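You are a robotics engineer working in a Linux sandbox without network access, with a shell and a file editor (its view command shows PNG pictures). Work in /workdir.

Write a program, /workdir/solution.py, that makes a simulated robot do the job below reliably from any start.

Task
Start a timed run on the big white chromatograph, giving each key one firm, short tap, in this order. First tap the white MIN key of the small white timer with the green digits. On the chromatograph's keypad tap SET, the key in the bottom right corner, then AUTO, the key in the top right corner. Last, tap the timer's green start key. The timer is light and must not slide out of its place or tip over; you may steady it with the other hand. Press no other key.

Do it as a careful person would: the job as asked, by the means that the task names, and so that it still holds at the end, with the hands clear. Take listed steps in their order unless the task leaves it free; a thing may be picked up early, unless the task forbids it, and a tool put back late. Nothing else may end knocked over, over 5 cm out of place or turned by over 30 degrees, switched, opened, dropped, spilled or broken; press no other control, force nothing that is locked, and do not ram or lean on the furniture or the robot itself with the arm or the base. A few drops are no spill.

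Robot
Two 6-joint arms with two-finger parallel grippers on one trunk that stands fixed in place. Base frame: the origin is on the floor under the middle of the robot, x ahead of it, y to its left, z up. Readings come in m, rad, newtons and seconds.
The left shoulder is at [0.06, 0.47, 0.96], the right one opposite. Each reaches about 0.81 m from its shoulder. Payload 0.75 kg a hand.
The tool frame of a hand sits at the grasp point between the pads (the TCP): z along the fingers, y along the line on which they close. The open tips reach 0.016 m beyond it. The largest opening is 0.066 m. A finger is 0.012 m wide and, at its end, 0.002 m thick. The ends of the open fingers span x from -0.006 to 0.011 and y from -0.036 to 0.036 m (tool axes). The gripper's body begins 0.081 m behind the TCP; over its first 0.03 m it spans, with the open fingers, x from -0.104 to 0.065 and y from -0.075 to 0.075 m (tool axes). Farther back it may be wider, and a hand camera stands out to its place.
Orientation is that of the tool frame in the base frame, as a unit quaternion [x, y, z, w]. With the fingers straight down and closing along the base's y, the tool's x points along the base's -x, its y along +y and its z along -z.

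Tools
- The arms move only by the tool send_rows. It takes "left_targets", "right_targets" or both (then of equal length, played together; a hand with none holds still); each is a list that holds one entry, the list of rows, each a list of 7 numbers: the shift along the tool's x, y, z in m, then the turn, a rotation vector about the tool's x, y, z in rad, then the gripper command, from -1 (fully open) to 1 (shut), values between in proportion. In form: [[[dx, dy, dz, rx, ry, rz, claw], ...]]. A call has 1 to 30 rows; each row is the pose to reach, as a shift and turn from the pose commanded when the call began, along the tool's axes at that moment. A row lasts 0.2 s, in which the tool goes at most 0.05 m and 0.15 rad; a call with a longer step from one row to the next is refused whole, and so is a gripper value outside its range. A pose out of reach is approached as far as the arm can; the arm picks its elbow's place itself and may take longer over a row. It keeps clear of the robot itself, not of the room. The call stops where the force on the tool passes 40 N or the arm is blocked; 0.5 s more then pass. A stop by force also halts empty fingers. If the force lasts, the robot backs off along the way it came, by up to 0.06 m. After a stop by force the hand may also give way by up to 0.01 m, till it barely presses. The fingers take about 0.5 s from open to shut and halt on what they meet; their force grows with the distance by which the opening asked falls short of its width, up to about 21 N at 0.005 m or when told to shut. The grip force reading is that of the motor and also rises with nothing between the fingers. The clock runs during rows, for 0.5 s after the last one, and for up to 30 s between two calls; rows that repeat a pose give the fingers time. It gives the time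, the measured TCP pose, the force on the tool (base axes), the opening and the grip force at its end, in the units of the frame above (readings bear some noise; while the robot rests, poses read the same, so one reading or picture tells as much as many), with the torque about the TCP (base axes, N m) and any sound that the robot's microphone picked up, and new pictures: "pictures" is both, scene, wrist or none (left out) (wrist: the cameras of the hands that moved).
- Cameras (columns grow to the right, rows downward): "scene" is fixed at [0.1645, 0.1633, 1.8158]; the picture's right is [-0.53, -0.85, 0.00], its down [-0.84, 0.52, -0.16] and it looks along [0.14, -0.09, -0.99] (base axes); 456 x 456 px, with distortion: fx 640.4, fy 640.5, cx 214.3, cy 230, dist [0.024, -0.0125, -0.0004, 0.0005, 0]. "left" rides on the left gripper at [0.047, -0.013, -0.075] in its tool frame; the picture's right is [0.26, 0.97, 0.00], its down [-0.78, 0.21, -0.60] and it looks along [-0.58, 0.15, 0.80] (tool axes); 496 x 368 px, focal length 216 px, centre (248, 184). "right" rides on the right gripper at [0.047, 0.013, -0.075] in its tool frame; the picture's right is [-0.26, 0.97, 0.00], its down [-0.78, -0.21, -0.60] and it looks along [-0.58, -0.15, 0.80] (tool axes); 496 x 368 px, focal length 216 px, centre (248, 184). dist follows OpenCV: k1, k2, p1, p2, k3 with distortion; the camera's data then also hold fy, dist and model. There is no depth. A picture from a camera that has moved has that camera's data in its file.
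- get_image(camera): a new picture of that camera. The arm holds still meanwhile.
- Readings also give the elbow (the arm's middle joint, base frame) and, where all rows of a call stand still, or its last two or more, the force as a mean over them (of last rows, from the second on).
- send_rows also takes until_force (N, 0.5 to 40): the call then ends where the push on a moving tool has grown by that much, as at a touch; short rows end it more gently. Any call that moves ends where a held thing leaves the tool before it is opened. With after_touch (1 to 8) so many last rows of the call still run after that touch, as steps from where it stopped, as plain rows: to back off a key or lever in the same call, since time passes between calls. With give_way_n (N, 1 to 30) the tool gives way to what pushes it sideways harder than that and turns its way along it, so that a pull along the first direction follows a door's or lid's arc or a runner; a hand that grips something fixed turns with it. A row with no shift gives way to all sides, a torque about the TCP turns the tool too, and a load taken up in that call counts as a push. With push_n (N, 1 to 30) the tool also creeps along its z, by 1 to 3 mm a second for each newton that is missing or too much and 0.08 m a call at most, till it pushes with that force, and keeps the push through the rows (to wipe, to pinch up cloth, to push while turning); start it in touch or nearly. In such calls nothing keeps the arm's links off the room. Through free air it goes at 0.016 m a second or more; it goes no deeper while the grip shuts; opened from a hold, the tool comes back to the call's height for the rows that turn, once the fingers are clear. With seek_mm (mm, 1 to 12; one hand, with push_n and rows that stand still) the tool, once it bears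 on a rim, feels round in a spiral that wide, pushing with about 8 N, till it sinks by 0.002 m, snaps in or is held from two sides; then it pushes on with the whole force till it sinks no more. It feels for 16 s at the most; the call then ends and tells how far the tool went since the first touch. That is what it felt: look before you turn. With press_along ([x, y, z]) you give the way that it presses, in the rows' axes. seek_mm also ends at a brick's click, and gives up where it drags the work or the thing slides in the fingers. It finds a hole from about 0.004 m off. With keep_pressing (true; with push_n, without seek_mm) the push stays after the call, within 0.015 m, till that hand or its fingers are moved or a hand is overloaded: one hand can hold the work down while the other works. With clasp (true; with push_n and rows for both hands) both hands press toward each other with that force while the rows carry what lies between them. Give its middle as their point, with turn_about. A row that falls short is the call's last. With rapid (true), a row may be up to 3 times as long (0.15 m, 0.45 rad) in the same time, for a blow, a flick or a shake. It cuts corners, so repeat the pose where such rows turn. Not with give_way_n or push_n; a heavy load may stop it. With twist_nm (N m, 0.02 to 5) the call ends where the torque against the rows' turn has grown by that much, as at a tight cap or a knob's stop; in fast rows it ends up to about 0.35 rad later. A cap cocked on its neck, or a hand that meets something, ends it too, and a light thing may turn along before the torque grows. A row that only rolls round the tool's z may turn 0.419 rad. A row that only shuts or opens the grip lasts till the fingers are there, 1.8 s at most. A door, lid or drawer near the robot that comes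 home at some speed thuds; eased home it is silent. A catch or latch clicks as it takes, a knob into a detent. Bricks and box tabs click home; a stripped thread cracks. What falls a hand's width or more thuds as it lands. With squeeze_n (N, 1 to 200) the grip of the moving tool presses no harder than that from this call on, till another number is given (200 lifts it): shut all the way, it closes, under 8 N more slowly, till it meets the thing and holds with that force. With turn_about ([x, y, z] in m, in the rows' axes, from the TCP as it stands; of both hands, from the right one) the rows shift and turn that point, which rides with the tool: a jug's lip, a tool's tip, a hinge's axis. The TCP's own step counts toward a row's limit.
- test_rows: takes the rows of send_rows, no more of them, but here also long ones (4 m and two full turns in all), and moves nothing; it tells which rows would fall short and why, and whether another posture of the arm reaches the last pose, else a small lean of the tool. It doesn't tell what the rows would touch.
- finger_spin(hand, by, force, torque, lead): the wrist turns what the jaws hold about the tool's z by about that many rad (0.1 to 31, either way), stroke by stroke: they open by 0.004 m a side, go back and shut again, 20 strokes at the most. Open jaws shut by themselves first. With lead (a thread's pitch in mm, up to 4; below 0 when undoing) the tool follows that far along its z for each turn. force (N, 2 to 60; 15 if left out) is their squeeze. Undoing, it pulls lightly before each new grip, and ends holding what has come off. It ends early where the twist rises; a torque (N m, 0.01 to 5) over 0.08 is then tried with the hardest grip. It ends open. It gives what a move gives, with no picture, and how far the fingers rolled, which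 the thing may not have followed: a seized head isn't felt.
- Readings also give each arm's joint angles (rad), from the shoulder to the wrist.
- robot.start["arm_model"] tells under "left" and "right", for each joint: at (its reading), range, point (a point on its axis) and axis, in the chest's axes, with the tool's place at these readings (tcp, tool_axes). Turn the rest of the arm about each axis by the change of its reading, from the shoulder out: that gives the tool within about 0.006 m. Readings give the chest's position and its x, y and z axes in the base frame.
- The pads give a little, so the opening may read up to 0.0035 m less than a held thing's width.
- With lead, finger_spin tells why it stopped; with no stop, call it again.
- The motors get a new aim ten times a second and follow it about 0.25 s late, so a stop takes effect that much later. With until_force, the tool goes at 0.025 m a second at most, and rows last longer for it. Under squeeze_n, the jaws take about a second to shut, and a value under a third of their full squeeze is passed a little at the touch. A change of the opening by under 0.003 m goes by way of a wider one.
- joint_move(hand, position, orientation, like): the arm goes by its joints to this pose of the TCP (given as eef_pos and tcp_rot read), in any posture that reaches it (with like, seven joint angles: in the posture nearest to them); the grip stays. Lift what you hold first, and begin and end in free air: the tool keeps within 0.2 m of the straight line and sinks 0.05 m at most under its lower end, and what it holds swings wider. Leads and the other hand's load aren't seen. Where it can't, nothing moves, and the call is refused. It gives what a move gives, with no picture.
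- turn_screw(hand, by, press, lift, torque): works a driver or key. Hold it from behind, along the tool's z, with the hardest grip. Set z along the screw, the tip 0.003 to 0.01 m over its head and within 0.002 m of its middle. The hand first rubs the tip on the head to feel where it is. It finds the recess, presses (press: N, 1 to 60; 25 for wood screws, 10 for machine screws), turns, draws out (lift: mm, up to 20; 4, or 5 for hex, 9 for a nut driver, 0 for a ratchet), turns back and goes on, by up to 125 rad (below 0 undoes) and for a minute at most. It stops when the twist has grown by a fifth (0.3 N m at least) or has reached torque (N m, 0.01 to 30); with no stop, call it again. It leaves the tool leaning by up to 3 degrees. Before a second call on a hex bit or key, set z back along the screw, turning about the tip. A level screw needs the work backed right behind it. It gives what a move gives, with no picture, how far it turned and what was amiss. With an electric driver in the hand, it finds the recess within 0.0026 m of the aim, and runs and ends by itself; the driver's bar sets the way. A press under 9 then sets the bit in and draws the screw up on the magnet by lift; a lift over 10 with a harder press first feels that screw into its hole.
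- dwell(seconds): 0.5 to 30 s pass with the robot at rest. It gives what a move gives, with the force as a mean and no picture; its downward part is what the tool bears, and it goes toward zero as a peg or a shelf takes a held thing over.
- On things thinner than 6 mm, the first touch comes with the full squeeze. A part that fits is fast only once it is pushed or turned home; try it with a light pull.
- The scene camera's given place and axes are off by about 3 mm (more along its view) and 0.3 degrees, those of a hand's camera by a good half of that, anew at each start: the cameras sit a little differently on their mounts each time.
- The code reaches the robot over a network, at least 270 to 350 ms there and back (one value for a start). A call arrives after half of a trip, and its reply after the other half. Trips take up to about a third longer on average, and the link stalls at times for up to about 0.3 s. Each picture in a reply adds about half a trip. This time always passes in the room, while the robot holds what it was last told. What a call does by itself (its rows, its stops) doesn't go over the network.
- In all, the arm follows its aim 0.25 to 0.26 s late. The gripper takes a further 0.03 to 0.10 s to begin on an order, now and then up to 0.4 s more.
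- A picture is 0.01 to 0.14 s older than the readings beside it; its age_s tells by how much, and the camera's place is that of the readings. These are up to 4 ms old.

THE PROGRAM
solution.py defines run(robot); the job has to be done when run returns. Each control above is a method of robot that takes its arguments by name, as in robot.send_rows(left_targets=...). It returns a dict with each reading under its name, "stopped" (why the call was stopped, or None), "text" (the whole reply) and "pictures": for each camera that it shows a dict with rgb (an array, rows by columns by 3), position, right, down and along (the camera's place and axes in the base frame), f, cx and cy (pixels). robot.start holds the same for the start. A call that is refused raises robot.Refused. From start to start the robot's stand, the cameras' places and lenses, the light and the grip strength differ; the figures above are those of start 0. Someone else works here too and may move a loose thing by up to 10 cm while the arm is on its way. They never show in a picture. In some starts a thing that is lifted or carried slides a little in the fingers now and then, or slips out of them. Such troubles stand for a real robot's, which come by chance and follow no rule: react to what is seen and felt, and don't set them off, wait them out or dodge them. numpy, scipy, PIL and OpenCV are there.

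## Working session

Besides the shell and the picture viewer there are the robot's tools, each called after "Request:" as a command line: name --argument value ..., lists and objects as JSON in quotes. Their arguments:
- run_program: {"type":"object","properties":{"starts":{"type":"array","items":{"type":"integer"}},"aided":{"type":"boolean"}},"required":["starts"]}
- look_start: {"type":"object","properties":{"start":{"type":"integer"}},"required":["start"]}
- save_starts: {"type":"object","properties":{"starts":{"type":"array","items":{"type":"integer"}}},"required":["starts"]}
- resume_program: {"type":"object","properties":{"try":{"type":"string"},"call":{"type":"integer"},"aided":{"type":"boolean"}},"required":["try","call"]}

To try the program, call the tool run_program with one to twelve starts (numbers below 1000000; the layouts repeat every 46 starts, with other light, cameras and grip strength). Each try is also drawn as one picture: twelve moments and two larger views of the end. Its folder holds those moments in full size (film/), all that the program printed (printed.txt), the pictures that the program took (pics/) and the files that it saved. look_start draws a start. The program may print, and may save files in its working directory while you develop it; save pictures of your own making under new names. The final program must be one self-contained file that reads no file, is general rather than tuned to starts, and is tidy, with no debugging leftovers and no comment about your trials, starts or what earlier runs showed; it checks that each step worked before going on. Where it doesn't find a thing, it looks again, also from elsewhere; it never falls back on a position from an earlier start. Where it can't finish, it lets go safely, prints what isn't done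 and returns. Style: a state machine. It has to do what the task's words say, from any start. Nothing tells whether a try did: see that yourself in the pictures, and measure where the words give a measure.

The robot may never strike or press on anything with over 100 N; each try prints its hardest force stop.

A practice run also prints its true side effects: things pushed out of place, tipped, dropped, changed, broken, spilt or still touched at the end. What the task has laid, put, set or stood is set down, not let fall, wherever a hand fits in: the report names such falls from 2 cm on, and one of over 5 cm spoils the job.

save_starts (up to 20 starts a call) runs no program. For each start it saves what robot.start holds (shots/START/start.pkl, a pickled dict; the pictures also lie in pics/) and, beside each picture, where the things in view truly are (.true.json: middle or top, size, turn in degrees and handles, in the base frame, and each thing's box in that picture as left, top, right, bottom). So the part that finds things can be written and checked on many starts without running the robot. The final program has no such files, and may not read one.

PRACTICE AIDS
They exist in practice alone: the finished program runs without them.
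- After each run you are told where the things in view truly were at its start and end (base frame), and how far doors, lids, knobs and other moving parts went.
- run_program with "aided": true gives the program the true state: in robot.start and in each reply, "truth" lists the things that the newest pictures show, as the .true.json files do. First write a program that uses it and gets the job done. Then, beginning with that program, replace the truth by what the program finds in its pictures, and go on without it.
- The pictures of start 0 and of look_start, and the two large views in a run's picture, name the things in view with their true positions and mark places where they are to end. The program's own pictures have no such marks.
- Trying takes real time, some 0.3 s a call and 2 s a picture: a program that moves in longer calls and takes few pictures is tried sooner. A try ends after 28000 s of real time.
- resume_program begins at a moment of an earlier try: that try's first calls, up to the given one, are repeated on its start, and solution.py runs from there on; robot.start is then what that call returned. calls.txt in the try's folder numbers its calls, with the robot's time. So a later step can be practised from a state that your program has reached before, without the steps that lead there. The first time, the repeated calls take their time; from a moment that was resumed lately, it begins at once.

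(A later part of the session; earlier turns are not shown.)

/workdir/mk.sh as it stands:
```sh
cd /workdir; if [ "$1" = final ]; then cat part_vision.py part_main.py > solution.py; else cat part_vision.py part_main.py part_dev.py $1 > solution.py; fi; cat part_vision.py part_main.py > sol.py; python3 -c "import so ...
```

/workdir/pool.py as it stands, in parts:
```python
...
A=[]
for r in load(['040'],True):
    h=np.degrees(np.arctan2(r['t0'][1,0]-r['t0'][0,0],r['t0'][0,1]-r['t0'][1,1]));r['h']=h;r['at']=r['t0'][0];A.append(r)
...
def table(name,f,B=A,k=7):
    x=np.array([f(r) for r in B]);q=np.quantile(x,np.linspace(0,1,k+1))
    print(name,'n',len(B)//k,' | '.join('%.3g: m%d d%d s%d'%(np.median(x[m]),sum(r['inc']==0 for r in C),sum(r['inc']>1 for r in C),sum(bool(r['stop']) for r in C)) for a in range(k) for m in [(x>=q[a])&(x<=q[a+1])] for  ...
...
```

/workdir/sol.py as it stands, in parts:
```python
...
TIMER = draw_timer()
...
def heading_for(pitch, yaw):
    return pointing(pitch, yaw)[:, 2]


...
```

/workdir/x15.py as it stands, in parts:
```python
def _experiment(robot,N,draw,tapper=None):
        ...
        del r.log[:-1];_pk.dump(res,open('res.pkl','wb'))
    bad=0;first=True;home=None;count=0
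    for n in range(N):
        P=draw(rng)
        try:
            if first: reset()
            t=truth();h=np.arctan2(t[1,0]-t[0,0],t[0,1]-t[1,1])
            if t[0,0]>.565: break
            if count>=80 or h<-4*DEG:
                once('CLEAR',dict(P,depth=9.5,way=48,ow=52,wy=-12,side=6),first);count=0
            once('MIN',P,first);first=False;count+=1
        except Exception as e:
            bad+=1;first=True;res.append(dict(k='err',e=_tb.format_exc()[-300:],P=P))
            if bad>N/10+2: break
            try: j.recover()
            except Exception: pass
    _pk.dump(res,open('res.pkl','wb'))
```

Request:
run_program --starts '[308,304,302,303,305,112]' --aided true

```text
start 308: the program ran to its end; ended at 1868 s after 981 calls; force stops 2, the hardest at 40 N; side effects: timer clear was pressed out of turn; picture: runs/041_start308/film.png
truly, at the start (base frame, m): timer min key middle [0.501, -0.05, 0.738], slid to -0.0 (shut 0.0, open 0.002); set key on the white chromatograph middle [0.432, 0.138, 0.837], slid to -0.0 (shut 0.0, open 0.002); auto key on the white chromatograph middle [0.432, 0.138, 1.017], slid to -0.0 (shut 0.0, open 0.002); timer start key middle [0.501, -0.08, 0.738], slid to -0.0 (shut 0.0, open 0.002); stop key on the white chromatograph middle [0.432, 0.184, 1.017], slid to -0.0 (shut 0.0, open 0.002); start key on the white chromatograph middle [0.432, 0.23, 1.017], slid to -0.0 (shut 0.0, open 0.002); cool key on the white chromatograph middle [0.432, 0.184, 0.981], slid to -0.0 (shut 0.0, open 0.002); heat key on the white chromatograph middle [0.432, 0.23, 0.981], slid to -0.0 (shut 0.0, open 0.002); ignite key on the white chromatograph middle [0.432, 0.138, 0.981], slid to -0.0 (shut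 0.0, open 0.002); eight key on the white chromatograph middle [0.432, 0.184, 0.945], slid to -0.0 (shut 0.0, open 0.002); seven key on the white chromatograph middle [0.432, 0.23, 0.945], slid to -0.0 (shut 0.0, open 0.002); nine key on the white chromatograph middle [0.432, 0.138, 0.945], slid to -0.0 (shut 0.0, open 0.002); wash vial middle [0.505, 0.15, 1.223], turned -91.0 degrees; five key on the white chromatograph middle [0.432, 0.184, 0.909], slid to -0.0 (shut 0.0, open 0.002); four key on the white chromatograph middle [0.432, 0.23, 0.909], slid to -0.0 (shut 0.0, open 0.002); six key on the white chromatograph middle [0.432, 0.138, 0.909], slid to -0.0 (shut 0.0, open 0.002)
truly, at the end (base frame, m): timer min key middle [0.528, -0.02, 0.738], slid to -0.0 (shut 0.0, open 0.002); set key on the white chromatograph middle [0.432, 0.138, 0.837], slid to -0.0 (shut 0.0, open 0.002); auto key on the white chromatograph middle [0.432, 0.138, 1.017], slid to -0.0 (shut 0.0, open 0.002); timer start key middle [0.522, -0.05, 0.738], slid to -0.0 (shut 0.0, open 0.002); timer clear key middle [0.515, -0.079, 0.738], slid to -0.0 (shut 0.0, open 0.002); bench timer middle [0.545, -0.055, 0.737], turned -103.0 degrees; stop key on the white chromatograph middle [0.432, 0.184, 1.017], slid to -0.0 (shut 0.0, open 0.002); start key on the white chromatograph middle [0.432, 0.23, 1.017], slid to -0.0 (shut 0.0, open 0.002); three key on the white chromatograph middle [0.432, 0.138, 0.873], slid to -0.0 (shut 0.0, open 0.002); left alt key on the keyboard middle [0.628, -0.022, 0.728], slid to -0.0 (shut 0.0, open 0.003); space key on the keyboard middle [0.622, -0.107, 0.728], slid to -0.0 (shut 0.0, open 0.003); left fn key on the keyboard middle [0.63, 0.003, 0.728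], slid to -0.0 (shut 0.0, open 0.003); cool key on the white chromatograph middle [0.432, 0.184, 0.981], slid to -0.0 (shut 0.0, open 0.002); heat key on the white chromatograph middle [0.432, 0.23, 0.981], slid to -0.0 (shut 0.0, open 0.002); six key on the white chromatograph middle [0.432, 0.138, 0.909], slid to -0.0 (shut 0.0, open 0.002); ignite key on the white chromatograph middle [0.432, 0.138, 0.981], slid to -0.0 (shut 0.0, open 0.002)
truly, parts that move: timer min key slides from 0 (shut) to 2 (open) mm: -0 at the start, -0 to 0.1 on the way, -0 at the end; set key on the white chromatograph slides from 0 (shut) to 2 (open) mm: -0 at the start, -0 to -0 on the way, -0 at the end; auto key on the white chromatograph slides from 0 (shut) to 2 (open) mm: -0 at the start, -0 to -0 on the way, -0 at the end; timer start key slides from 0 (shut) to 2 (open) mm: -0 at the start, -0 to -0 on the way, -0 at the end; stop key on the white chromatograph slides from 0 (shut) to 2 (open) mm: -0 at the start, -0 to -0 on the way, -0 at the end; start key on the white chromatograph slides from 0 (shut) to 2 (open) mm: -0 at the start, -0 to -0 on the way, -0 at the end; cool key on the white chromatograph slides from 0 (shut) to 2 (open) mm: -0 at the start, -0 to -0 on the way, -0 at the end; heat key on the white chromatograph slides from 0 (shut) to 2 (open) mm: -0 at the start, -0 to -0 on the way, -0 at the end

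start 304: the program ran to its end; ended at 1252 s after 666 calls; force stops 3, the hardest at 40 N; side effects: timer clear was pressed out of turn; picture: runs/041_start304/film.png
truly, at the start (base frame, m): timer min key middle [0.501, -0.05, 0.738], slid to -0.0 (shut 0.0, open 0.002); set key on the white chromatograph middle [0.432, 0.138, 0.837], slid to -0.0 (shut 0.0, open 0.002); auto key on the white chromatograph middle [0.432, 0.138, 1.017], slid to -0.0 (shut 0.0, open 0.002); timer start key middle [0.501, -0.08, 0.738], slid to -0.0 (shut 0.0, open 0.002); stop key on the white chromatograph middle [0.432, 0.184, 1.017], slid to -0.0 (shut 0.0, open 0.002); start key on the white chromatograph middle [0.432, 0.23, 1.017], slid to -0.0 (shut 0.0, open 0.002); cool key on the white chromatograph middle [0.432, 0.184, 0.981], slid to -0.0 (shut 0.0, open 0.002); ignite key on the white chromatograph middle [0.432, 0.138, 0.981], slid to -0.0 (shut 0.0, open 0.002); heat key on the white chromatograph middle [0.432, 0.23, 0.981], slid to -0.0 (shut 0.0, open 0.002); eight key on the white chromatograph middle [0.432, 0.184, 0.945], slid to -0.0 (shut 0.0, open 0.002); nine key on the white chromatograph middle [0.432, 0.138, 0.945], slid to -0.0 (shut 0.0, open 0.002); seven key on the white chromatograph middle [0.432, 0.23, 0.945], slid to -0.0 (shut 0.0, open 0.002); wash vial middle [0.505, 0.15, 1.223], turned -91.0 degrees; five key on the white chromatograph middle [0.432, 0.184, 0.909], slid to -0.0 (shut 0.0, open 0.002); six key on the white chromatograph middle [0.432, 0.138, 0.909], slid to -0.0 (shut 0.0, open 0.002); sampler carousel middle [0.54, 0.185, 1.214], turned to 0.0 degrees (shut 0.0, open 360.0)
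truly, at the end (base frame, m): timer min key middle [0.53, -0.027, 0.738], slid to -0.0 (shut 0.0, open 0.002); set key on the white chromatograph middle [0.432, 0.138, 0.837], slid to -0.0 (shut 0.0, open 0.002); auto key on the white chromatograph middle [0.432, 0.138, 1.017], slid to -0.0 (shut 0.0, open 0.002); timer start key middle [0.527, -0.057, 0.738], slid to -0.0 (shut 0.0, open 0.002); timer clear key middle [0.524, -0.087, 0.738], slid to -0.0 (shut 0.0, open 0.002); bench timer middle [0.551, -0.059, 0.737], turned -95.0 degrees; stop key on the white chromatograph middle [0.432, 0.184, 1.017], slid to -0.0 (shut 0.0, open 0.002); left alt key on the keyboard middle [0.627, -0.022, 0.728], slid to -0.0 (shut 0.0, open 0.003); start key on the white chromatograph middle [0.432, 0.23, 1.017], slid to -0.0 (shut 0.0, open 0.002); space key on the keyboard middle [0.621, -0.106, 0.728], slid to -0.0 (shut 0.0, open 0.003); left fn key on the keyboard middle [0.629, 0.004, 0.728], slid to -0.0 (shut 0.0, open 0.003); c key on the keyboard middle [0.645, -0.052, 0.728], slid to -0.0 (shut 0.0, open 0.003); v key on the keyboard middle [0.644, -0.072, 0.728], slid to -0.0 (shut 0.0, open 0.003); x key on the keyboard middle [0.647, -0.031, 0.728], slid to -0.0 (shut 0.0, open 0.003); left ctrl key on the keyboard middle [0.631, 0.032, 0.728], slid to -0.0 (shut 0.0, open 0.003); cool key on the white chromatograph middle [0.432, 0.184, 0.981], slid to -0.0 (shut 0.0, open 0.002)
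truly, parts that move: timer min key slides from 0 (shut) to 2 (open) mm: -0 at the start, -0 to 0.7 on the way, -0 at the end; set key on the white chromatograph slides from 0 (shut) to 2 (open) mm: -0 at the start, -0 to -0 on the way, -0 at the end; auto key on the white chromatograph slides from 0 (shut) to 2 (open) mm: -0 at the start, -0 to -0 on the way, -0 at the end; timer start key slides from 0 (shut) to 2 (open) mm: -0 at the start, -0 to -0 on the way, -0 at the end; stop key on the white chromatograph slides from 0 (shut) to 2 (open) mm: -0 at the start, -0 to -0 on the way, -0 at the end; start key on the white chromatograph slides from 0 (shut) to 2 (open) mm: -0 at the start, -0 to -0 on the way, -0 at the end; cool key on the white chromatograph slides from 0 (shut) to 2 (open) mm: -0 at the start, -0 to -0 on the way, -0 at the end; ignite key on the white chromatograph slides from 0 (shut) to 2 (open) mm: -0 at the start, -0 to -0 on the way, -0 at the end

start 302: the program ran to its end; ended at 1527 s after 812 calls; force stops 5, the hardest at 40 N; side effects: timer clear was pressed out of turn; picture: runs/041_start302/film.png
truly, at the start (base frame, m): timer min key middle [0.501, -0.05, 0.738], slid to -0.0 (shut 0.0, open 0.002); set key on the white chromatograph middle [0.432, 0.138, 0.837], slid to -0.0 (shut 0.0, open 0.002); auto key on the white chromatograph middle [0.432, 0.138, 1.017], slid to -0.0 (shut 0.0, open 0.002); timer start key middle [0.501, -0.08, 0.738], slid to -0.0 (shut 0.0, open 0.002); stop key on the white chromatograph middle [0.432, 0.184, 1.017], slid to -0.0 (shut 0.0, open 0.002); start key on the white chromatograph middle [0.432, 0.23, 1.017], slid to -0.0 (shut 0.0, open 0.002); cool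 key on the white chromatograph middle [0.432, 0.184, 0.981], slid to -0.0 (shut 0.0, open 0.002); heat key on the white chromatograph middle [0.432, 0.23, 0.981], slid to -0.0 (shut 0.0, open 0.002); ignite key on the white chromatograph middle [0.432, 0.138, 0.981], slid to -0.0 (shut 0.0, open 0.002); eight key on the white chromatograph middle [0.432, 0.184, 0.945], slid to -0.0 (shut 0.0, open 0.002); seven key on the white chromatograph middle [0.432, 0.23, 0.945], slid to -0.0 (shut 0.0, open 0.002); nine key on the white chromatograph middle [0.432, 0.138, 0.945], slid to -0.0 (shut 0.0, open 0.002); five key on the white chromatograph middle [0.432, 0.184, 0.909], slid to -0.0 (shut 0.0, open 0.002); four key on the white chromatograph middle [0.432, 0.23, 0.909], slid to -0.0 (shut 0.0, open 0.002); six key on the white chromatograph middle [0.432, 0.138, 0.909], slid to -0.0 (shut 0.0, open 0.002); sampler carousel middle [0.54, 0.185, 1.214], turned to 0.0 degrees (shut 0.0, open 360.0)
truly, at the end (base frame, m): timer min key middle [0.532, -0.016, 0.738], slid to -0.0 (shut 0.0, open 0.002); set key on the white chromatograph middle [0.432, 0.138, 0.837], slid to -0.0 (shut 0.0, open 0.002); auto key on the white chromatograph middle [0.432, 0.138, 1.017], slid to -0.0 (shut 0.0, open 0.002); timer start key middle [0.525, -0.045, 0.738], slid to -0.0 (shut 0.0, open 0.002); timer clear key middle [0.518, -0.074, 0.738], slid to -0.0 (shut 0.0, open 0.002); bench timer middle [0.548, -0.051, 0.737], turned -104.0 degrees; stop key on the white chromatograph middle [0.432, 0.184, 1.017], slid to -0.0 (shut 0.0, open 0.002); three key on the white chromatograph middle [0.432, 0.138, 0.873], slid to -0.0 (shut 0.0, open 0.002); start key on the white chromatograph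 middle [0.432, 0.23, 1.017], slid to -0.0 (shut 0.0, open 0.002); left alt key on the keyboard middle [0.632, -0.019, 0.728], slid to -0.0 (shut 0.0, open 0.003); six key on the white chromatograph middle [0.432, 0.138, 0.909], slid to -0.0 (shut 0.0, open 0.002); left fn key on the keyboard middle [0.634, 0.006, 0.728], slid to -0.0 (shut 0.0, open 0.003); space key on the keyboard middle [0.623, -0.103, 0.728], slid to -0.0 (shut 0.0, open 0.003); cool key on the white chromatograph middle [0.432, 0.184, 0.981], slid to -0.0 (shut 0.0, open 0.002); heat key on the white chromatograph middle [0.432, 0.23, 0.981], slid to -0.0 (shut 0.0, open 0.002); left ctrl key on the keyboard middle [0.637, 0.034, 0.728], slid to -0.0 (shut 0.0, open 0.003)
truly, parts that move: timer min key slides from 0 (shut) to 2 (open) mm: -0 at the start, -0 to 1.9 on the way, -0 at the end; set key on the white chromatograph slides from 0 (shut) to 2 (open) mm: -0 at the start, -0 to -0 on the way, -0 at the end; auto key on the white chromatograph slides from 0 (shut) to 2 (open) mm: -0 at the start, -0 to -0 on the way, -0 at the end; timer start key slides from 0 (shut) to 2 (open) mm: -0 at the start, -0 to -0 on the way, -0 at the end; stop key on the white chromatograph slides from 0 (shut) to 2 (open) mm: -0 at the start, -0 to -0 on the way, -0 at the end; start key on the white chromatograph slides from 0 (shut) to 2 (open) mm: -0 at the start, -0 to -0 on the way, -0 at the end; cool key on the white chromatograph slides from 0 (shut) to 2 (open) mm: -0 at the start, -0 to -0 on the way, -0 at the end; heat key on the white chromatograph slides from 0 (shut) to 2 (open) mm: -0 at the start, -0 to -0 on the way, -0 at the end

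start 303: the program ran to its end; ended at 1702 s after 878 calls; force stops 0; side effects: timer clear was pressed out of turn; picture: runs/041_start303/film.png
truly, at the start (base frame, m): timer min key middle [0.501, -0.05, 0.738], slid to -0.0 (shut 0.0, open 0.002); set key on the white chromatograph middle [0.432, 0.138, 0.837], slid to -0.0 (shut 0.0, open 0.002); auto key on the white chromatograph middle [0.432, 0.138, 1.017], slid to -0.0 (shut 0.0, open 0.002); timer start key middle [0.501, -0.08, 0.738], slid to -0.0 (shut 0.0, open 0.002); stop key on the white chromatograph middle [0.432, 0.184, 1.017], slid to -0.0 (shut 0.0, open 0.002); start key on the white chromatograph middle [0.432, 0.23, 1.017], slid to -0.0 (shut 0.0, open 0.002); wash vial middle [0.505, 0.15, 1.223], turned -91.0 degrees; cool key on the white chromatograph middle [0.432, 0.184, 0.981], slid to -0.0 (shut 0.0, open 0.002); ignite key on the white chromatograph middle [0.432, 0.138, 0.981], slid to -0.0 (shut 0.0, open 0.002); heat key on the white chromatograph middle [0.432, 0.23, 0.981], slid to -0.0 (shut 0.0, open 0.002); sampler carousel middle [0.54, 0.185, 1.214], turned to 0.0 degrees (shut 0.0, open 360.0); eight key on the white chromatograph middle [0.432, 0.184, 0.945], slid to -0.0 (shut 0.0, open 0.002); nine key on the white chromatograph middle [0.432, 0.138, 0.945], slid to -0.0 (shut 0.0, open 0.002); seven key on the white chromatograph middle [0.432, 0.23, 0.945], slid to -0.0 (shut 0.0, open 0.002); five key on the white chromatograph middle [0.432, 0.184, 0.909], slid to -0.0 (shut 0.0, open 0.002); six key on the white chromatograph middle [0.432, 0.138, 0.909], slid to -0.0 (shut 0.0, open 0.002)
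truly, at the end (base frame, m): timer min key middle [0.519, -0.029, 0.738], slid to -0.0 (shut 0.0, open 0.002); set key on the white chromatograph middle [0.432, 0.138, 0.837], slid to -0.0 (shut 0.0, open 0.002); auto key on the white chromatograph middle [0.432, 0.138, 1.017], slid to -0.0 (shut 0.0, open 0.002); timer start key middle [0.514, -0.059, 0.738], slid to -0.0 (shut 0.0, open 0.002); timer clear key middle [0.509, -0.088, 0.738], slid to -0.0 (shut 0.0, open 0.002); bench timer middle [0.538, -0.063, 0.737], turned -100.0 degrees; stop key on the white chromatograph middle [0.432, 0.184, 1.017], slid to -0.0 (shut 0.0, open 0.002); left alt key on the keyboard middle [0.619, -0.024, 0.728], slid to -0.0 (shut 0.0, open 0.003); space key on the keyboard middle [0.614, -0.108, 0.728], slid to -0.0 (shut 0.0, open 0.003); start key on the white chromatograph middle [0.432, 0.23, 1.017], slid to -0.0 (shut 0.0, open 0.002); left fn key on the keyboard middle [0.62, 0.002, 0.728], slid to -0.0 (shut 0.0, open 0.003); three key on the white chromatograph middle [0.432, 0.138, 0.873], slid to -0.0 (shut 0.0, open 0.002); v key on the keyboard middle [0.637, -0.073, 0.728], slid to -0.0 (shut 0.0, open 0.003); c key on the keyboard middle [0.638, -0.053, 0.728], slid to -0.0 (shut 0.0, open 0.003); b key on the keyboard middle [0.636, -0.094, 0.728], slid to -0.0 (shut 0.0, open 0.003); wash vial middle [0.505, 0.15, 1.223], turned -91.0 degrees
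truly, parts that move: timer min key slides from 0 (shut) to 2 (open) mm: -0 at the start, -0 to -0 on the way, -0 at the end; set key on the white chromatograph slides from 0 (shut) to 2 (open) mm: -0 at the start, -0 to -0 on the way, -0 at the end; auto key on the white chromatograph slides from 0 (shut) to 2 (open) mm: -0 at the start, -0 to -0 on the way, -0 at the end; timer start key slides from 0 (shut) to 2 (open) mm: -0 at the start, -0 to -0 on the way, -0 at the end; stop key on the white chromatograph slides from 0 (shut) to 2 (open) mm: -0 at the start, -0 to -0 on the way, -0 at the end; start key on the white chromatograph slides from 0 (shut) to 2 (open) mm: -0 at the start, -0 to -0 on the way, -0 at the end; cool key on the white chromatograph slides from 0 (shut) to 2 (open) mm: -0 at the start, -0 to -0 on the way, -0 at the end; ignite key on the white chromatograph slides from 0 (shut) to 2 (open) mm: -0 at the start, -0 to -0 on the way, -0 at the end

start 305: the program ran to its end; ended at 1264 s after 683 calls; force stops 0; side effects: timer clear was pressed out of turn; picture: runs/041_start305/film.png
truly, at the start (base frame, m): timer min key middle [0.501, -0.05, 0.738], slid to -0.0 (shut 0.0, open 0.002); set key on the white chromatograph middle [0.432, 0.138, 0.837], slid to -0.0 (shut 0.0, open 0.002); auto key on the white chromatograph middle [0.432, 0.138, 1.017], slid to -0.0 (shut 0.0, open 0.002); timer start key middle [0.501, -0.08, 0.738], slid to -0.0 (shut 0.0, open 0.002); start key on the white chromatograph middle [0.432, 0.23, 1.017], slid to -0.0 (shut 0.0, open 0.002); stop key on the white chromatograph middle [0.432, 0.184, 1.017], slid to -0.0 (shut 0.0, open 0.002); heat key on the white chromatograph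 middle [0.432, 0.23, 0.981], slid to -0.0 (shut 0.0, open 0.002); cool key on the white chromatograph middle [0.432, 0.184, 0.981], slid to -0.0 (shut 0.0, open 0.002); ignite key on the white chromatograph middle [0.432, 0.138, 0.981], slid to -0.0 (shut 0.0, open 0.002); seven key on the white chromatograph middle [0.432, 0.23, 0.945], slid to -0.0 (shut 0.0, open 0.002); eight key on the white chromatograph middle [0.432, 0.184, 0.945], slid to -0.0 (shut 0.0, open 0.002); nine key on the white chromatograph middle [0.432, 0.138, 0.945], slid to -0.0 (shut 0.0, open 0.002); four key on the white chromatograph middle [0.432, 0.23, 0.909], slid to -0.0 (shut 0.0, open 0.002); five key on the white chromatograph middle [0.432, 0.184, 0.909], slid to -0.0 (shut 0.0, open 0.002); six key on the white chromatograph middle [0.432, 0.138, 0.909], slid to -0.0 (shut 0.0, open 0.002); sampler carousel middle [0.54, 0.185, 1.214], turned to 0.0 degrees (shut 0.0, open 360.0)
truly, at the end (base frame, m): timer min key middle [0.528, -0.022, 0.738], slid to -0.0 (shut 0.0, open 0.002); set key on the white chromatograph middle [0.432, 0.138, 0.837], slid to -0.0 (shut 0.0, open 0.002); auto key on the white chromatograph middle [0.432, 0.138, 1.017], slid to -0.0 (shut 0.0, open 0.002); timer start key middle [0.525, -0.051, 0.738], slid to -0.0 (shut 0.0, open 0.002); timer clear key middle [0.523, -0.081, 0.738], slid to -0.0 (shut 0.0, open 0.002); bench timer middle [0.549, -0.054, 0.737], turned -95.0 degrees; start key on the white chromatograph middle [0.432, 0.23, 1.017], slid to -0.0 (shut 0.0, open 0.002); left alt key on the keyboard middle [0.625, -0.023, 0.728], slid to -0.0 (shut 0.0, open 0.003); space key on the keyboard middle [0.619, -0.107, 0.728], slid to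 -0.0 (shut 0.0, open 0.003); stop key on the white chromatograph middle [0.432, 0.184, 1.017], slid to -0.0 (shut 0.0, open 0.002); left fn key on the keyboard middle [0.627, 0.003, 0.728], slid to -0.0 (shut 0.0, open 0.003); three key on the white chromatograph middle [0.432, 0.138, 0.873], slid to -0.0 (shut 0.0, open 0.002); v key on the keyboard middle [0.642, -0.073, 0.728], slid to -0.0 (shut 0.0, open 0.003); c key on the keyboard middle [0.644, -0.052, 0.728], slid to -0.0 (shut 0.0, open 0.003); b key on the keyboard middle [0.641, -0.093, 0.728], slid to -0.0 (shut 0.0, open 0.003); x key on the keyboard middle [0.645, -0.032, 0.728], slid to -0.0 (shut 0.0, open 0.003)
truly, parts that move: timer min key slides from 0 (shut) to 2 (open) mm: -0 at the start, -0 to -0 on the way, -0 at the end; set key on the white chromatograph slides from 0 (shut) to 2 (open) mm: -0 at the start, -0 to -0 on the way, -0 at the end; auto key on the white chromatograph slides from 0 (shut) to 2 (open) mm: -0 at the start, -0 to -0 on the way, -0 at the end; timer start key slides from 0 (shut) to 2 (open) mm: -0 at the start, -0 to -0 on the way, -0 at the end; start key on the white chromatograph slides from 0 (shut) to 2 (open) mm: -0 at the start, -0 to -0 on the way, -0 at the end; stop key on the white chromatograph slides from 0 (shut) to 2 (open) mm: -0 at the start, -0 to -0 on the way, -0 at the end; heat key on the white chromatograph slides from 0 (shut) to 2 (open) mm: -0 at the start, -0 to -0 on the way, -0 at the end; cool key on the white chromatograph slides from 0 (shut) to 2 (open) mm: -0 at the start, -0 to -0 on the way, -0 at the end

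start 112: the program ran to its end; ended at 1418 s after 753 calls; force stops 0; side effects: timer clear was pressed out of turn; picture: runs/041_start112/film.png
truly, at the start (base frame, m): timer min key middle [0.501, -0.05, 0.738], slid to -0.0 (shut 0.0, open 0.002); set key on the white chromatograph middle [0.432, 0.138, 0.837], slid to -0.0 (shut 0.0, open 0.002); auto key on the white chromatograph middle [0.432, 0.138, 1.017], slid to -0.0 (shut 0.0, open 0.002); timer start key middle [0.501, -0.08, 0.738], slid to -0.0 (shut 0.0, open 0.002); stop key on the white chromatograph middle [0.432, 0.184, 1.017], slid to -0.0 (shut 0.0, open 0.002); start key on the white chromatograph middle [0.432, 0.23, 1.017], slid to -0.0 (shut 0.0, open 0.002); cool key on the white chromatograph middle [0.432, 0.184, 0.981], slid to -0.0 (shut 0.0, open 0.002); ignite key on the white chromatograph middle [0.432, 0.138, 0.981], slid to -0.0 (shut 0.0, open 0.002); heat key on the white chromatograph middle [0.432, 0.23, 0.981], slid to -0.0 (shut 0.0, open 0.002); eight key on the white chromatograph middle [0.432, 0.184, 0.945], slid to -0.0 (shut 0.0, open 0.002); nine key on the white chromatograph middle [0.432, 0.138, 0.945], slid to -0.0 (shut 0.0, open 0.002); wash vial middle [0.505, 0.15, 1.223], turned -91.0 degrees; seven key on the white chromatograph middle [0.432, 0.23, 0.945], slid to -0.0 (shut 0.0, open 0.002); five key on the white chromatograph middle [0.432, 0.184, 0.909], slid to -0.0 (shut 0.0, open 0.002); sampler carousel middle [0.54, 0.185, 1.214], turned to 0.0 degrees (shut 0.0, open 360.0); six key on the white chromatograph middle [0.432, 0.138, 0.909], slid to -0.0 (shut 0.0, open 0.002)
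truly, at the end (base frame, m): timer min key middle [0.524, -0.024, 0.738], slid to -0.0 (shut 0.0, open 0.002); set key on the white chromatograph middle [0.432, 0.138, 0.837], slid to -0.0 (shut 0.0, open 0.002); auto key on the white chromatograph middle [0.432, 0.138, 1.017], slid to -0.0 (shut 0.0, open 0.002); timer start key middle [0.519, -0.054, 0.738], slid to -0.0 (shut 0.0, open 0.002); timer clear key middle [0.513, -0.083, 0.738], slid to -0.0 (shut 0.0, open 0.002); bench timer middle [0.542, -0.058, 0.737], turned -101.0 degrees; stop key on the white chromatograph middle [0.432, 0.184, 1.017], slid to -0.0 (shut 0.0, open 0.002); start key on the white chromatograph middle [0.432, 0.23, 1.017], slid to -0.0 (shut 0.0, open 0.002); cool key on the white chromatograph middle [0.432, 0.184, 0.981], slid to -0.0 (shut 0.0, open 0.002); ignite key on the white chromatograph middle [0.432, 0.138, 0.981], slid to -0.0 (shut 0.0, open 0.002); space key on the keyboard middle [0.618, -0.107, 0.728], slid to -0.0 (shut 0.0, open 0.003); heat key on the white chromatograph middle [0.432, 0.23, 0.981], slid to -0.0 (shut 0.0, open 0.002); left fn key on the keyboard middle [0.625, 0.003, 0.728], slid to -0.0 (shut 0.0, open 0.003); three key on the white chromatograph middle [0.432, 0.138, 0.873], slid to -0.0 (shut 0.0, open 0.002); v key on the keyboard middle [0.641, -0.073, 0.728], slid to -0.0 (shut 0.0, open 0.003); c key on the keyboard middle [0.642, -0.052, 0.728], slid to -0.0 (shut 0.0, open 0.003)
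truly, parts that move: timer min key slides from 0 (shut) to 2 (open) mm: -0 at the start, -0 to -0 on the way, -0 at the end; set key on the white chromatograph slides from 0 (shut) to 2 (open) mm: -0 at the start, -0 to -0 on the way, -0 at the end; auto key on the white chromatograph slides from 0 (shut) to 2 (open) mm: -0 at the start, -0 to -0 on the way, -0 at the end; timer start key slides from 0 (shut) to 2 (open) mm: -0 at the start, -0 to -0 on the way, -0 at the end; stop key on the white chromatograph slides from 0 (shut) to 2 (open) mm: -0 at the start, -0 to -0 on the way, -0 at the end; start key on the white chromatograph slides from 0 (shut) to 2 (open) mm: -0 at the start, -0 to -0 on the way, -0 at the end; cool key on the white chromatograph slides from 0 (shut) to 2 (open) mm: -0 at the start, -0 to -0 on the way, -0 at the end; ignite key on the white chromatograph slides from 0 (shut) to 2 (open) mm: -0 at the start, -0 to -0 on the way, -0 at the end
```

```bash
cd /workdir && cp final_v37.py solution.py; python3 res15.py 041 way wy side n
```

```text
041_start112 clicks [ 0 90 20] counts [  0 107   3] stops 0 errs 0 drift [23. 26. 18. 26.]
041_start302 clicks [ 0 89 19  2] counts [  0 105   4   1] stops 4 errs 0 drift [31. 34. 24. 35.]
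041_start303 clicks [ 0 86 21] counts [  0 104   3] stops 0 errs 3 drift [18. 21. 13. 21.]
041_start304 clicks [ 0 88 19  3] counts [  0 106   4] stops 3 errs 0 drift [29. 23. 26. 23.]
041_start305 clicks [ 1 88 21] counts [  0 107   3] stops 0 errs 0 drift [27. 28. 24. 29.]
041_start308 clicks [ 0 80 29] counts [  0 108   1] stops 1 errs 1 drift [27. 30. 21. 30.]
noclick 1/656 [[46.6, 17.3, -2.8, 42.4, -7.7, 8.0, 49.7, -14.8, 66.8, 1.2, 6.0, 20.0]]
2click 134/656 0:-1.43 pitch:+0.05 yaw:-0.13 roll:+0.17 way:-0.12 wy:+0.09 depth:-0.04 ow:-0.12 oy:-0.11 ol:-0.10 up:-0.16 side:+0.09 n:+0.28 se 0.10
stop 8/656 0:-8.54 pitch:+1.04 yaw:-1.05 roll:+0.61 way:+0.13 wy:+1.48 depth:+2.12 ow:-0.80 oy:+1.04 ol:-0.98 up:-0.16 side:+0.69 n:-0.62 se 0.48
miss 0/656 []
2count 19/656 0:-3.85 pitch:-0.30 yaw:+0.06 roll:+0.05 way:-0.03 wy:+0.34 depth:-0.11 ow:+0.10 oy:-0.49 ol:-0.27 up:-0.17 side:+0.13 n:+0.36 se 0.24
  way 40.5: z1 c29 s1 m0 d1 | 44.7: z0 c36 s1 m0 d6 | 48.8: z0 c30 s3 m0 d6 | 53.3: z0 c27 s3 m0 d2 | 57.7: z0 c14 s0 m0 d4
  wy -17.6: z0 c24 s0 m0 d3 | -12.5: z0 c27 s0 m0 d1 | -7.6: z1 c28 s2 m0 d3 | -3.3: z0 c24 s4 m0 d7 | 1.4: z0 c33 s2 m0 d5
  side -1.9: z0 c23 s0 m0 d3 | 0.1: z0 c26 s2 m0 d3 | 2.1: z0 c29 s2 m0 d5 | 4.2: z0 c26 s1 m0 d2 | 6.1: z1 c31 s3 m0 d6
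  n 11.0: z1 c21 s4 m0 d3 | 35.0: z0 c25 s0 m0 d1 | 62.0: z0 c21 s2 m0 d5 | 95.0: z0 c26 s1 m0 d3 | 153.0: z0 c41 s1 m0 d7
[((0, 1, 0), 1), ((1, 1, 0), 512), ((1, 2, 0), 9), ((2, 1, 0), 119), ((2, 1, 1), 2), ((2, 2, 0), 7), ((2, 2, 1), 1), ((3, 1, 1), 3), ((3, 2, 1), 1), ((3, 3, 1), 1)]
```

```bash
cd /workdir && sed -i "s/load(\['040'\]/load(['040','041']/" pool.py && python3 - <<'E'
from pool import *
B=[r for r in A if r['ease']>0.068 and not r['stop']]
print(len(B),sum(r['inc']>1 for r in B))
c=lambda r:np.cos(np.radians(r['P']['way']-37))
table('end',lambda r:r['P']['depth']*c(r),B,10)
table('mid',lambda r:(r['P']['depth']-r['P']['step']/2)*c(r),B,10)
table('row1',lambda r:(r['P']['depth']-r['P']['step'])*c(r),B,10)
for i in range(3): table('tip%d'%i,lambda r:(r['tip']-12*(-heading_for(r['P']['way'],r['P']['wy'])@TIMER.level_axes))[i],B,6)
table('wy',lambda r:r['P']['wy'],B,8)
table('up',lambda r:r['P']['up']+np.random.rand()*1e-3,B,6)
table('n',lambda r:r['P']['n']+np.random.rand()*1e-3,B,8)
print({f.split('/')[1][:3]+f.split('start')[1][:3]:'%d/%d'%(sum(r['inc']>1 for r in B if r['run']==f),sum(r['run']==f for r in B)) for f in sorted({r['run'] for r in B})})
E
```

```text
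2315 54
end n 231 7.3: m1 d5 s0 | 7.68: m9 d13 s0 | 7.95: m4 d8 s0 | 8.18: m3 d4 s0 | 8.39: m1 d1 s0 | 8.58: m3 d2 s0 | 8.82: m2 d3 s0 | 9.11: m2 d5 s0 | 9.6: m1 d6 s0 | 10.4: m2 d7 s0
mid n 231 4.1: m5 d7 s0 | 4.58: m2 d11 s0 | 4.89: m7 d8 s0 | 5.15: m4 d5 s0 | 5.36: m3 d2 s0 | 5.56: m1 d2 s0 | 5.78: m0 d4 s0 | 6.09: m3 d4 s0 | 6.66: m3 d6 s0 | 7.56: m0 d5 s0
row1 n 231 0.697: m6 d7 s0 | 1.25: m2 d10 s0 | 1.73: m2 d6 s0 | 2.02: m3 d4 s0 | 2.27: m7 d9 s0 | 2.5: m1 d1 s0 | 2.75: m2 d4 s0 | 3.11: m3 d4 s0 | 4.05: m1 d3 s0 | 5.27: m1 d6 s0
tip0 n 385 -1.72: m1 d8 s0 | -1.04: m5 d7 s0 | -0.595: m5 d11 s0 | -0.188: m4 d9 s0 | 0.252: m6 d6 s0 | 0.912: m7 d13 s0
tip1 n 385 -1.58: m10 d7 s0 | -0.686: m1 d5 s0 | -0.115: m2 d11 s0 | 0.368: m6 d5 s0 | 0.877: m4 d16 s0 | 1.65: m5 d10 s0
tip2 n 385 -1.62: m2 d7 s0 | -1.07: m1 d5 s0 | -0.673: m3 d14 s0 | -0.307: m2 d8 s0 | 0.0805: m2 d6 s0 | 0.76: m18 d14 s0
wy n 289 -20.7: m6 d4 s0 | -17.2: m4 d8 s0 | -14.1: m0 d3 s0 | -10.8: m7 d5 s0 | -7.54: m1 d4 s0 | -4.27: m7 d8 s0 | -1.17: m2 d10 s0 | 3.3: m1 d12 s0
up n 385 -1.36: m5 d12 s0 | -0.299: m4 d5 s0 | 0.000604: m11 d10 s0 | 0.494: m4 d10 s0 | 1.27: m1 d7 s0 | 2.1: m3 d10 s0
n n 289 7: m4 d5 s0 | 22: m5 d4 s0 | 37: m3 d3 s0 | 53: m6 d9 s0 | 72: m1 d4 s0 | 105: m0 d10 s0 | 156: m4 d10 s0 | 250: m5 d9 s0
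{'035101': '3/60', '035105': '0/54', '035106': '1/54', '035107': '2/64', '035108': '1/59', '035109': '1/58', '036101': '0/62', '036102': '1/43', '036103': '0/45', '036110': '0/59', '036111': '1/41', '036112': '2/46', '040101': '2/65', '040102': '2/53', '040111': '0/57', '040112': '8/286', '040304': '8/287', '040308': '6/278', '041112': '3/109', '041302': '3/106', '041303': '3/107', '041304': '3/106', '041305': '3/108', '041308': '1/108'}
```

```bash
cd /workdir && sed -i 's/if count>=80 or h<-4\*DEG:/if count>=93:/' x15.py && cat > x15c.py <<'E'

def run(robot):
    def draw(rng):
        U=rng.uniform;way=U(56,63);step=U(11,26);dd=U(-1.2,1.8);depth=9.2+.42*(step-6.5)+dd
        return dict(pitch=U(48,52),yaw=U(16,20),roll=U(-7,-2),way=way,wy=U(-18,-7),dd=dd,depth=depth,step=step,ow=way+U(0,8),oy=U(-28,-14),ol=U(60,78)-depth,up=.5)
    _experiment(robot,92,draw)
E
sh mk.sh "x15.py x15c.py"
```

```text
(no output)
```

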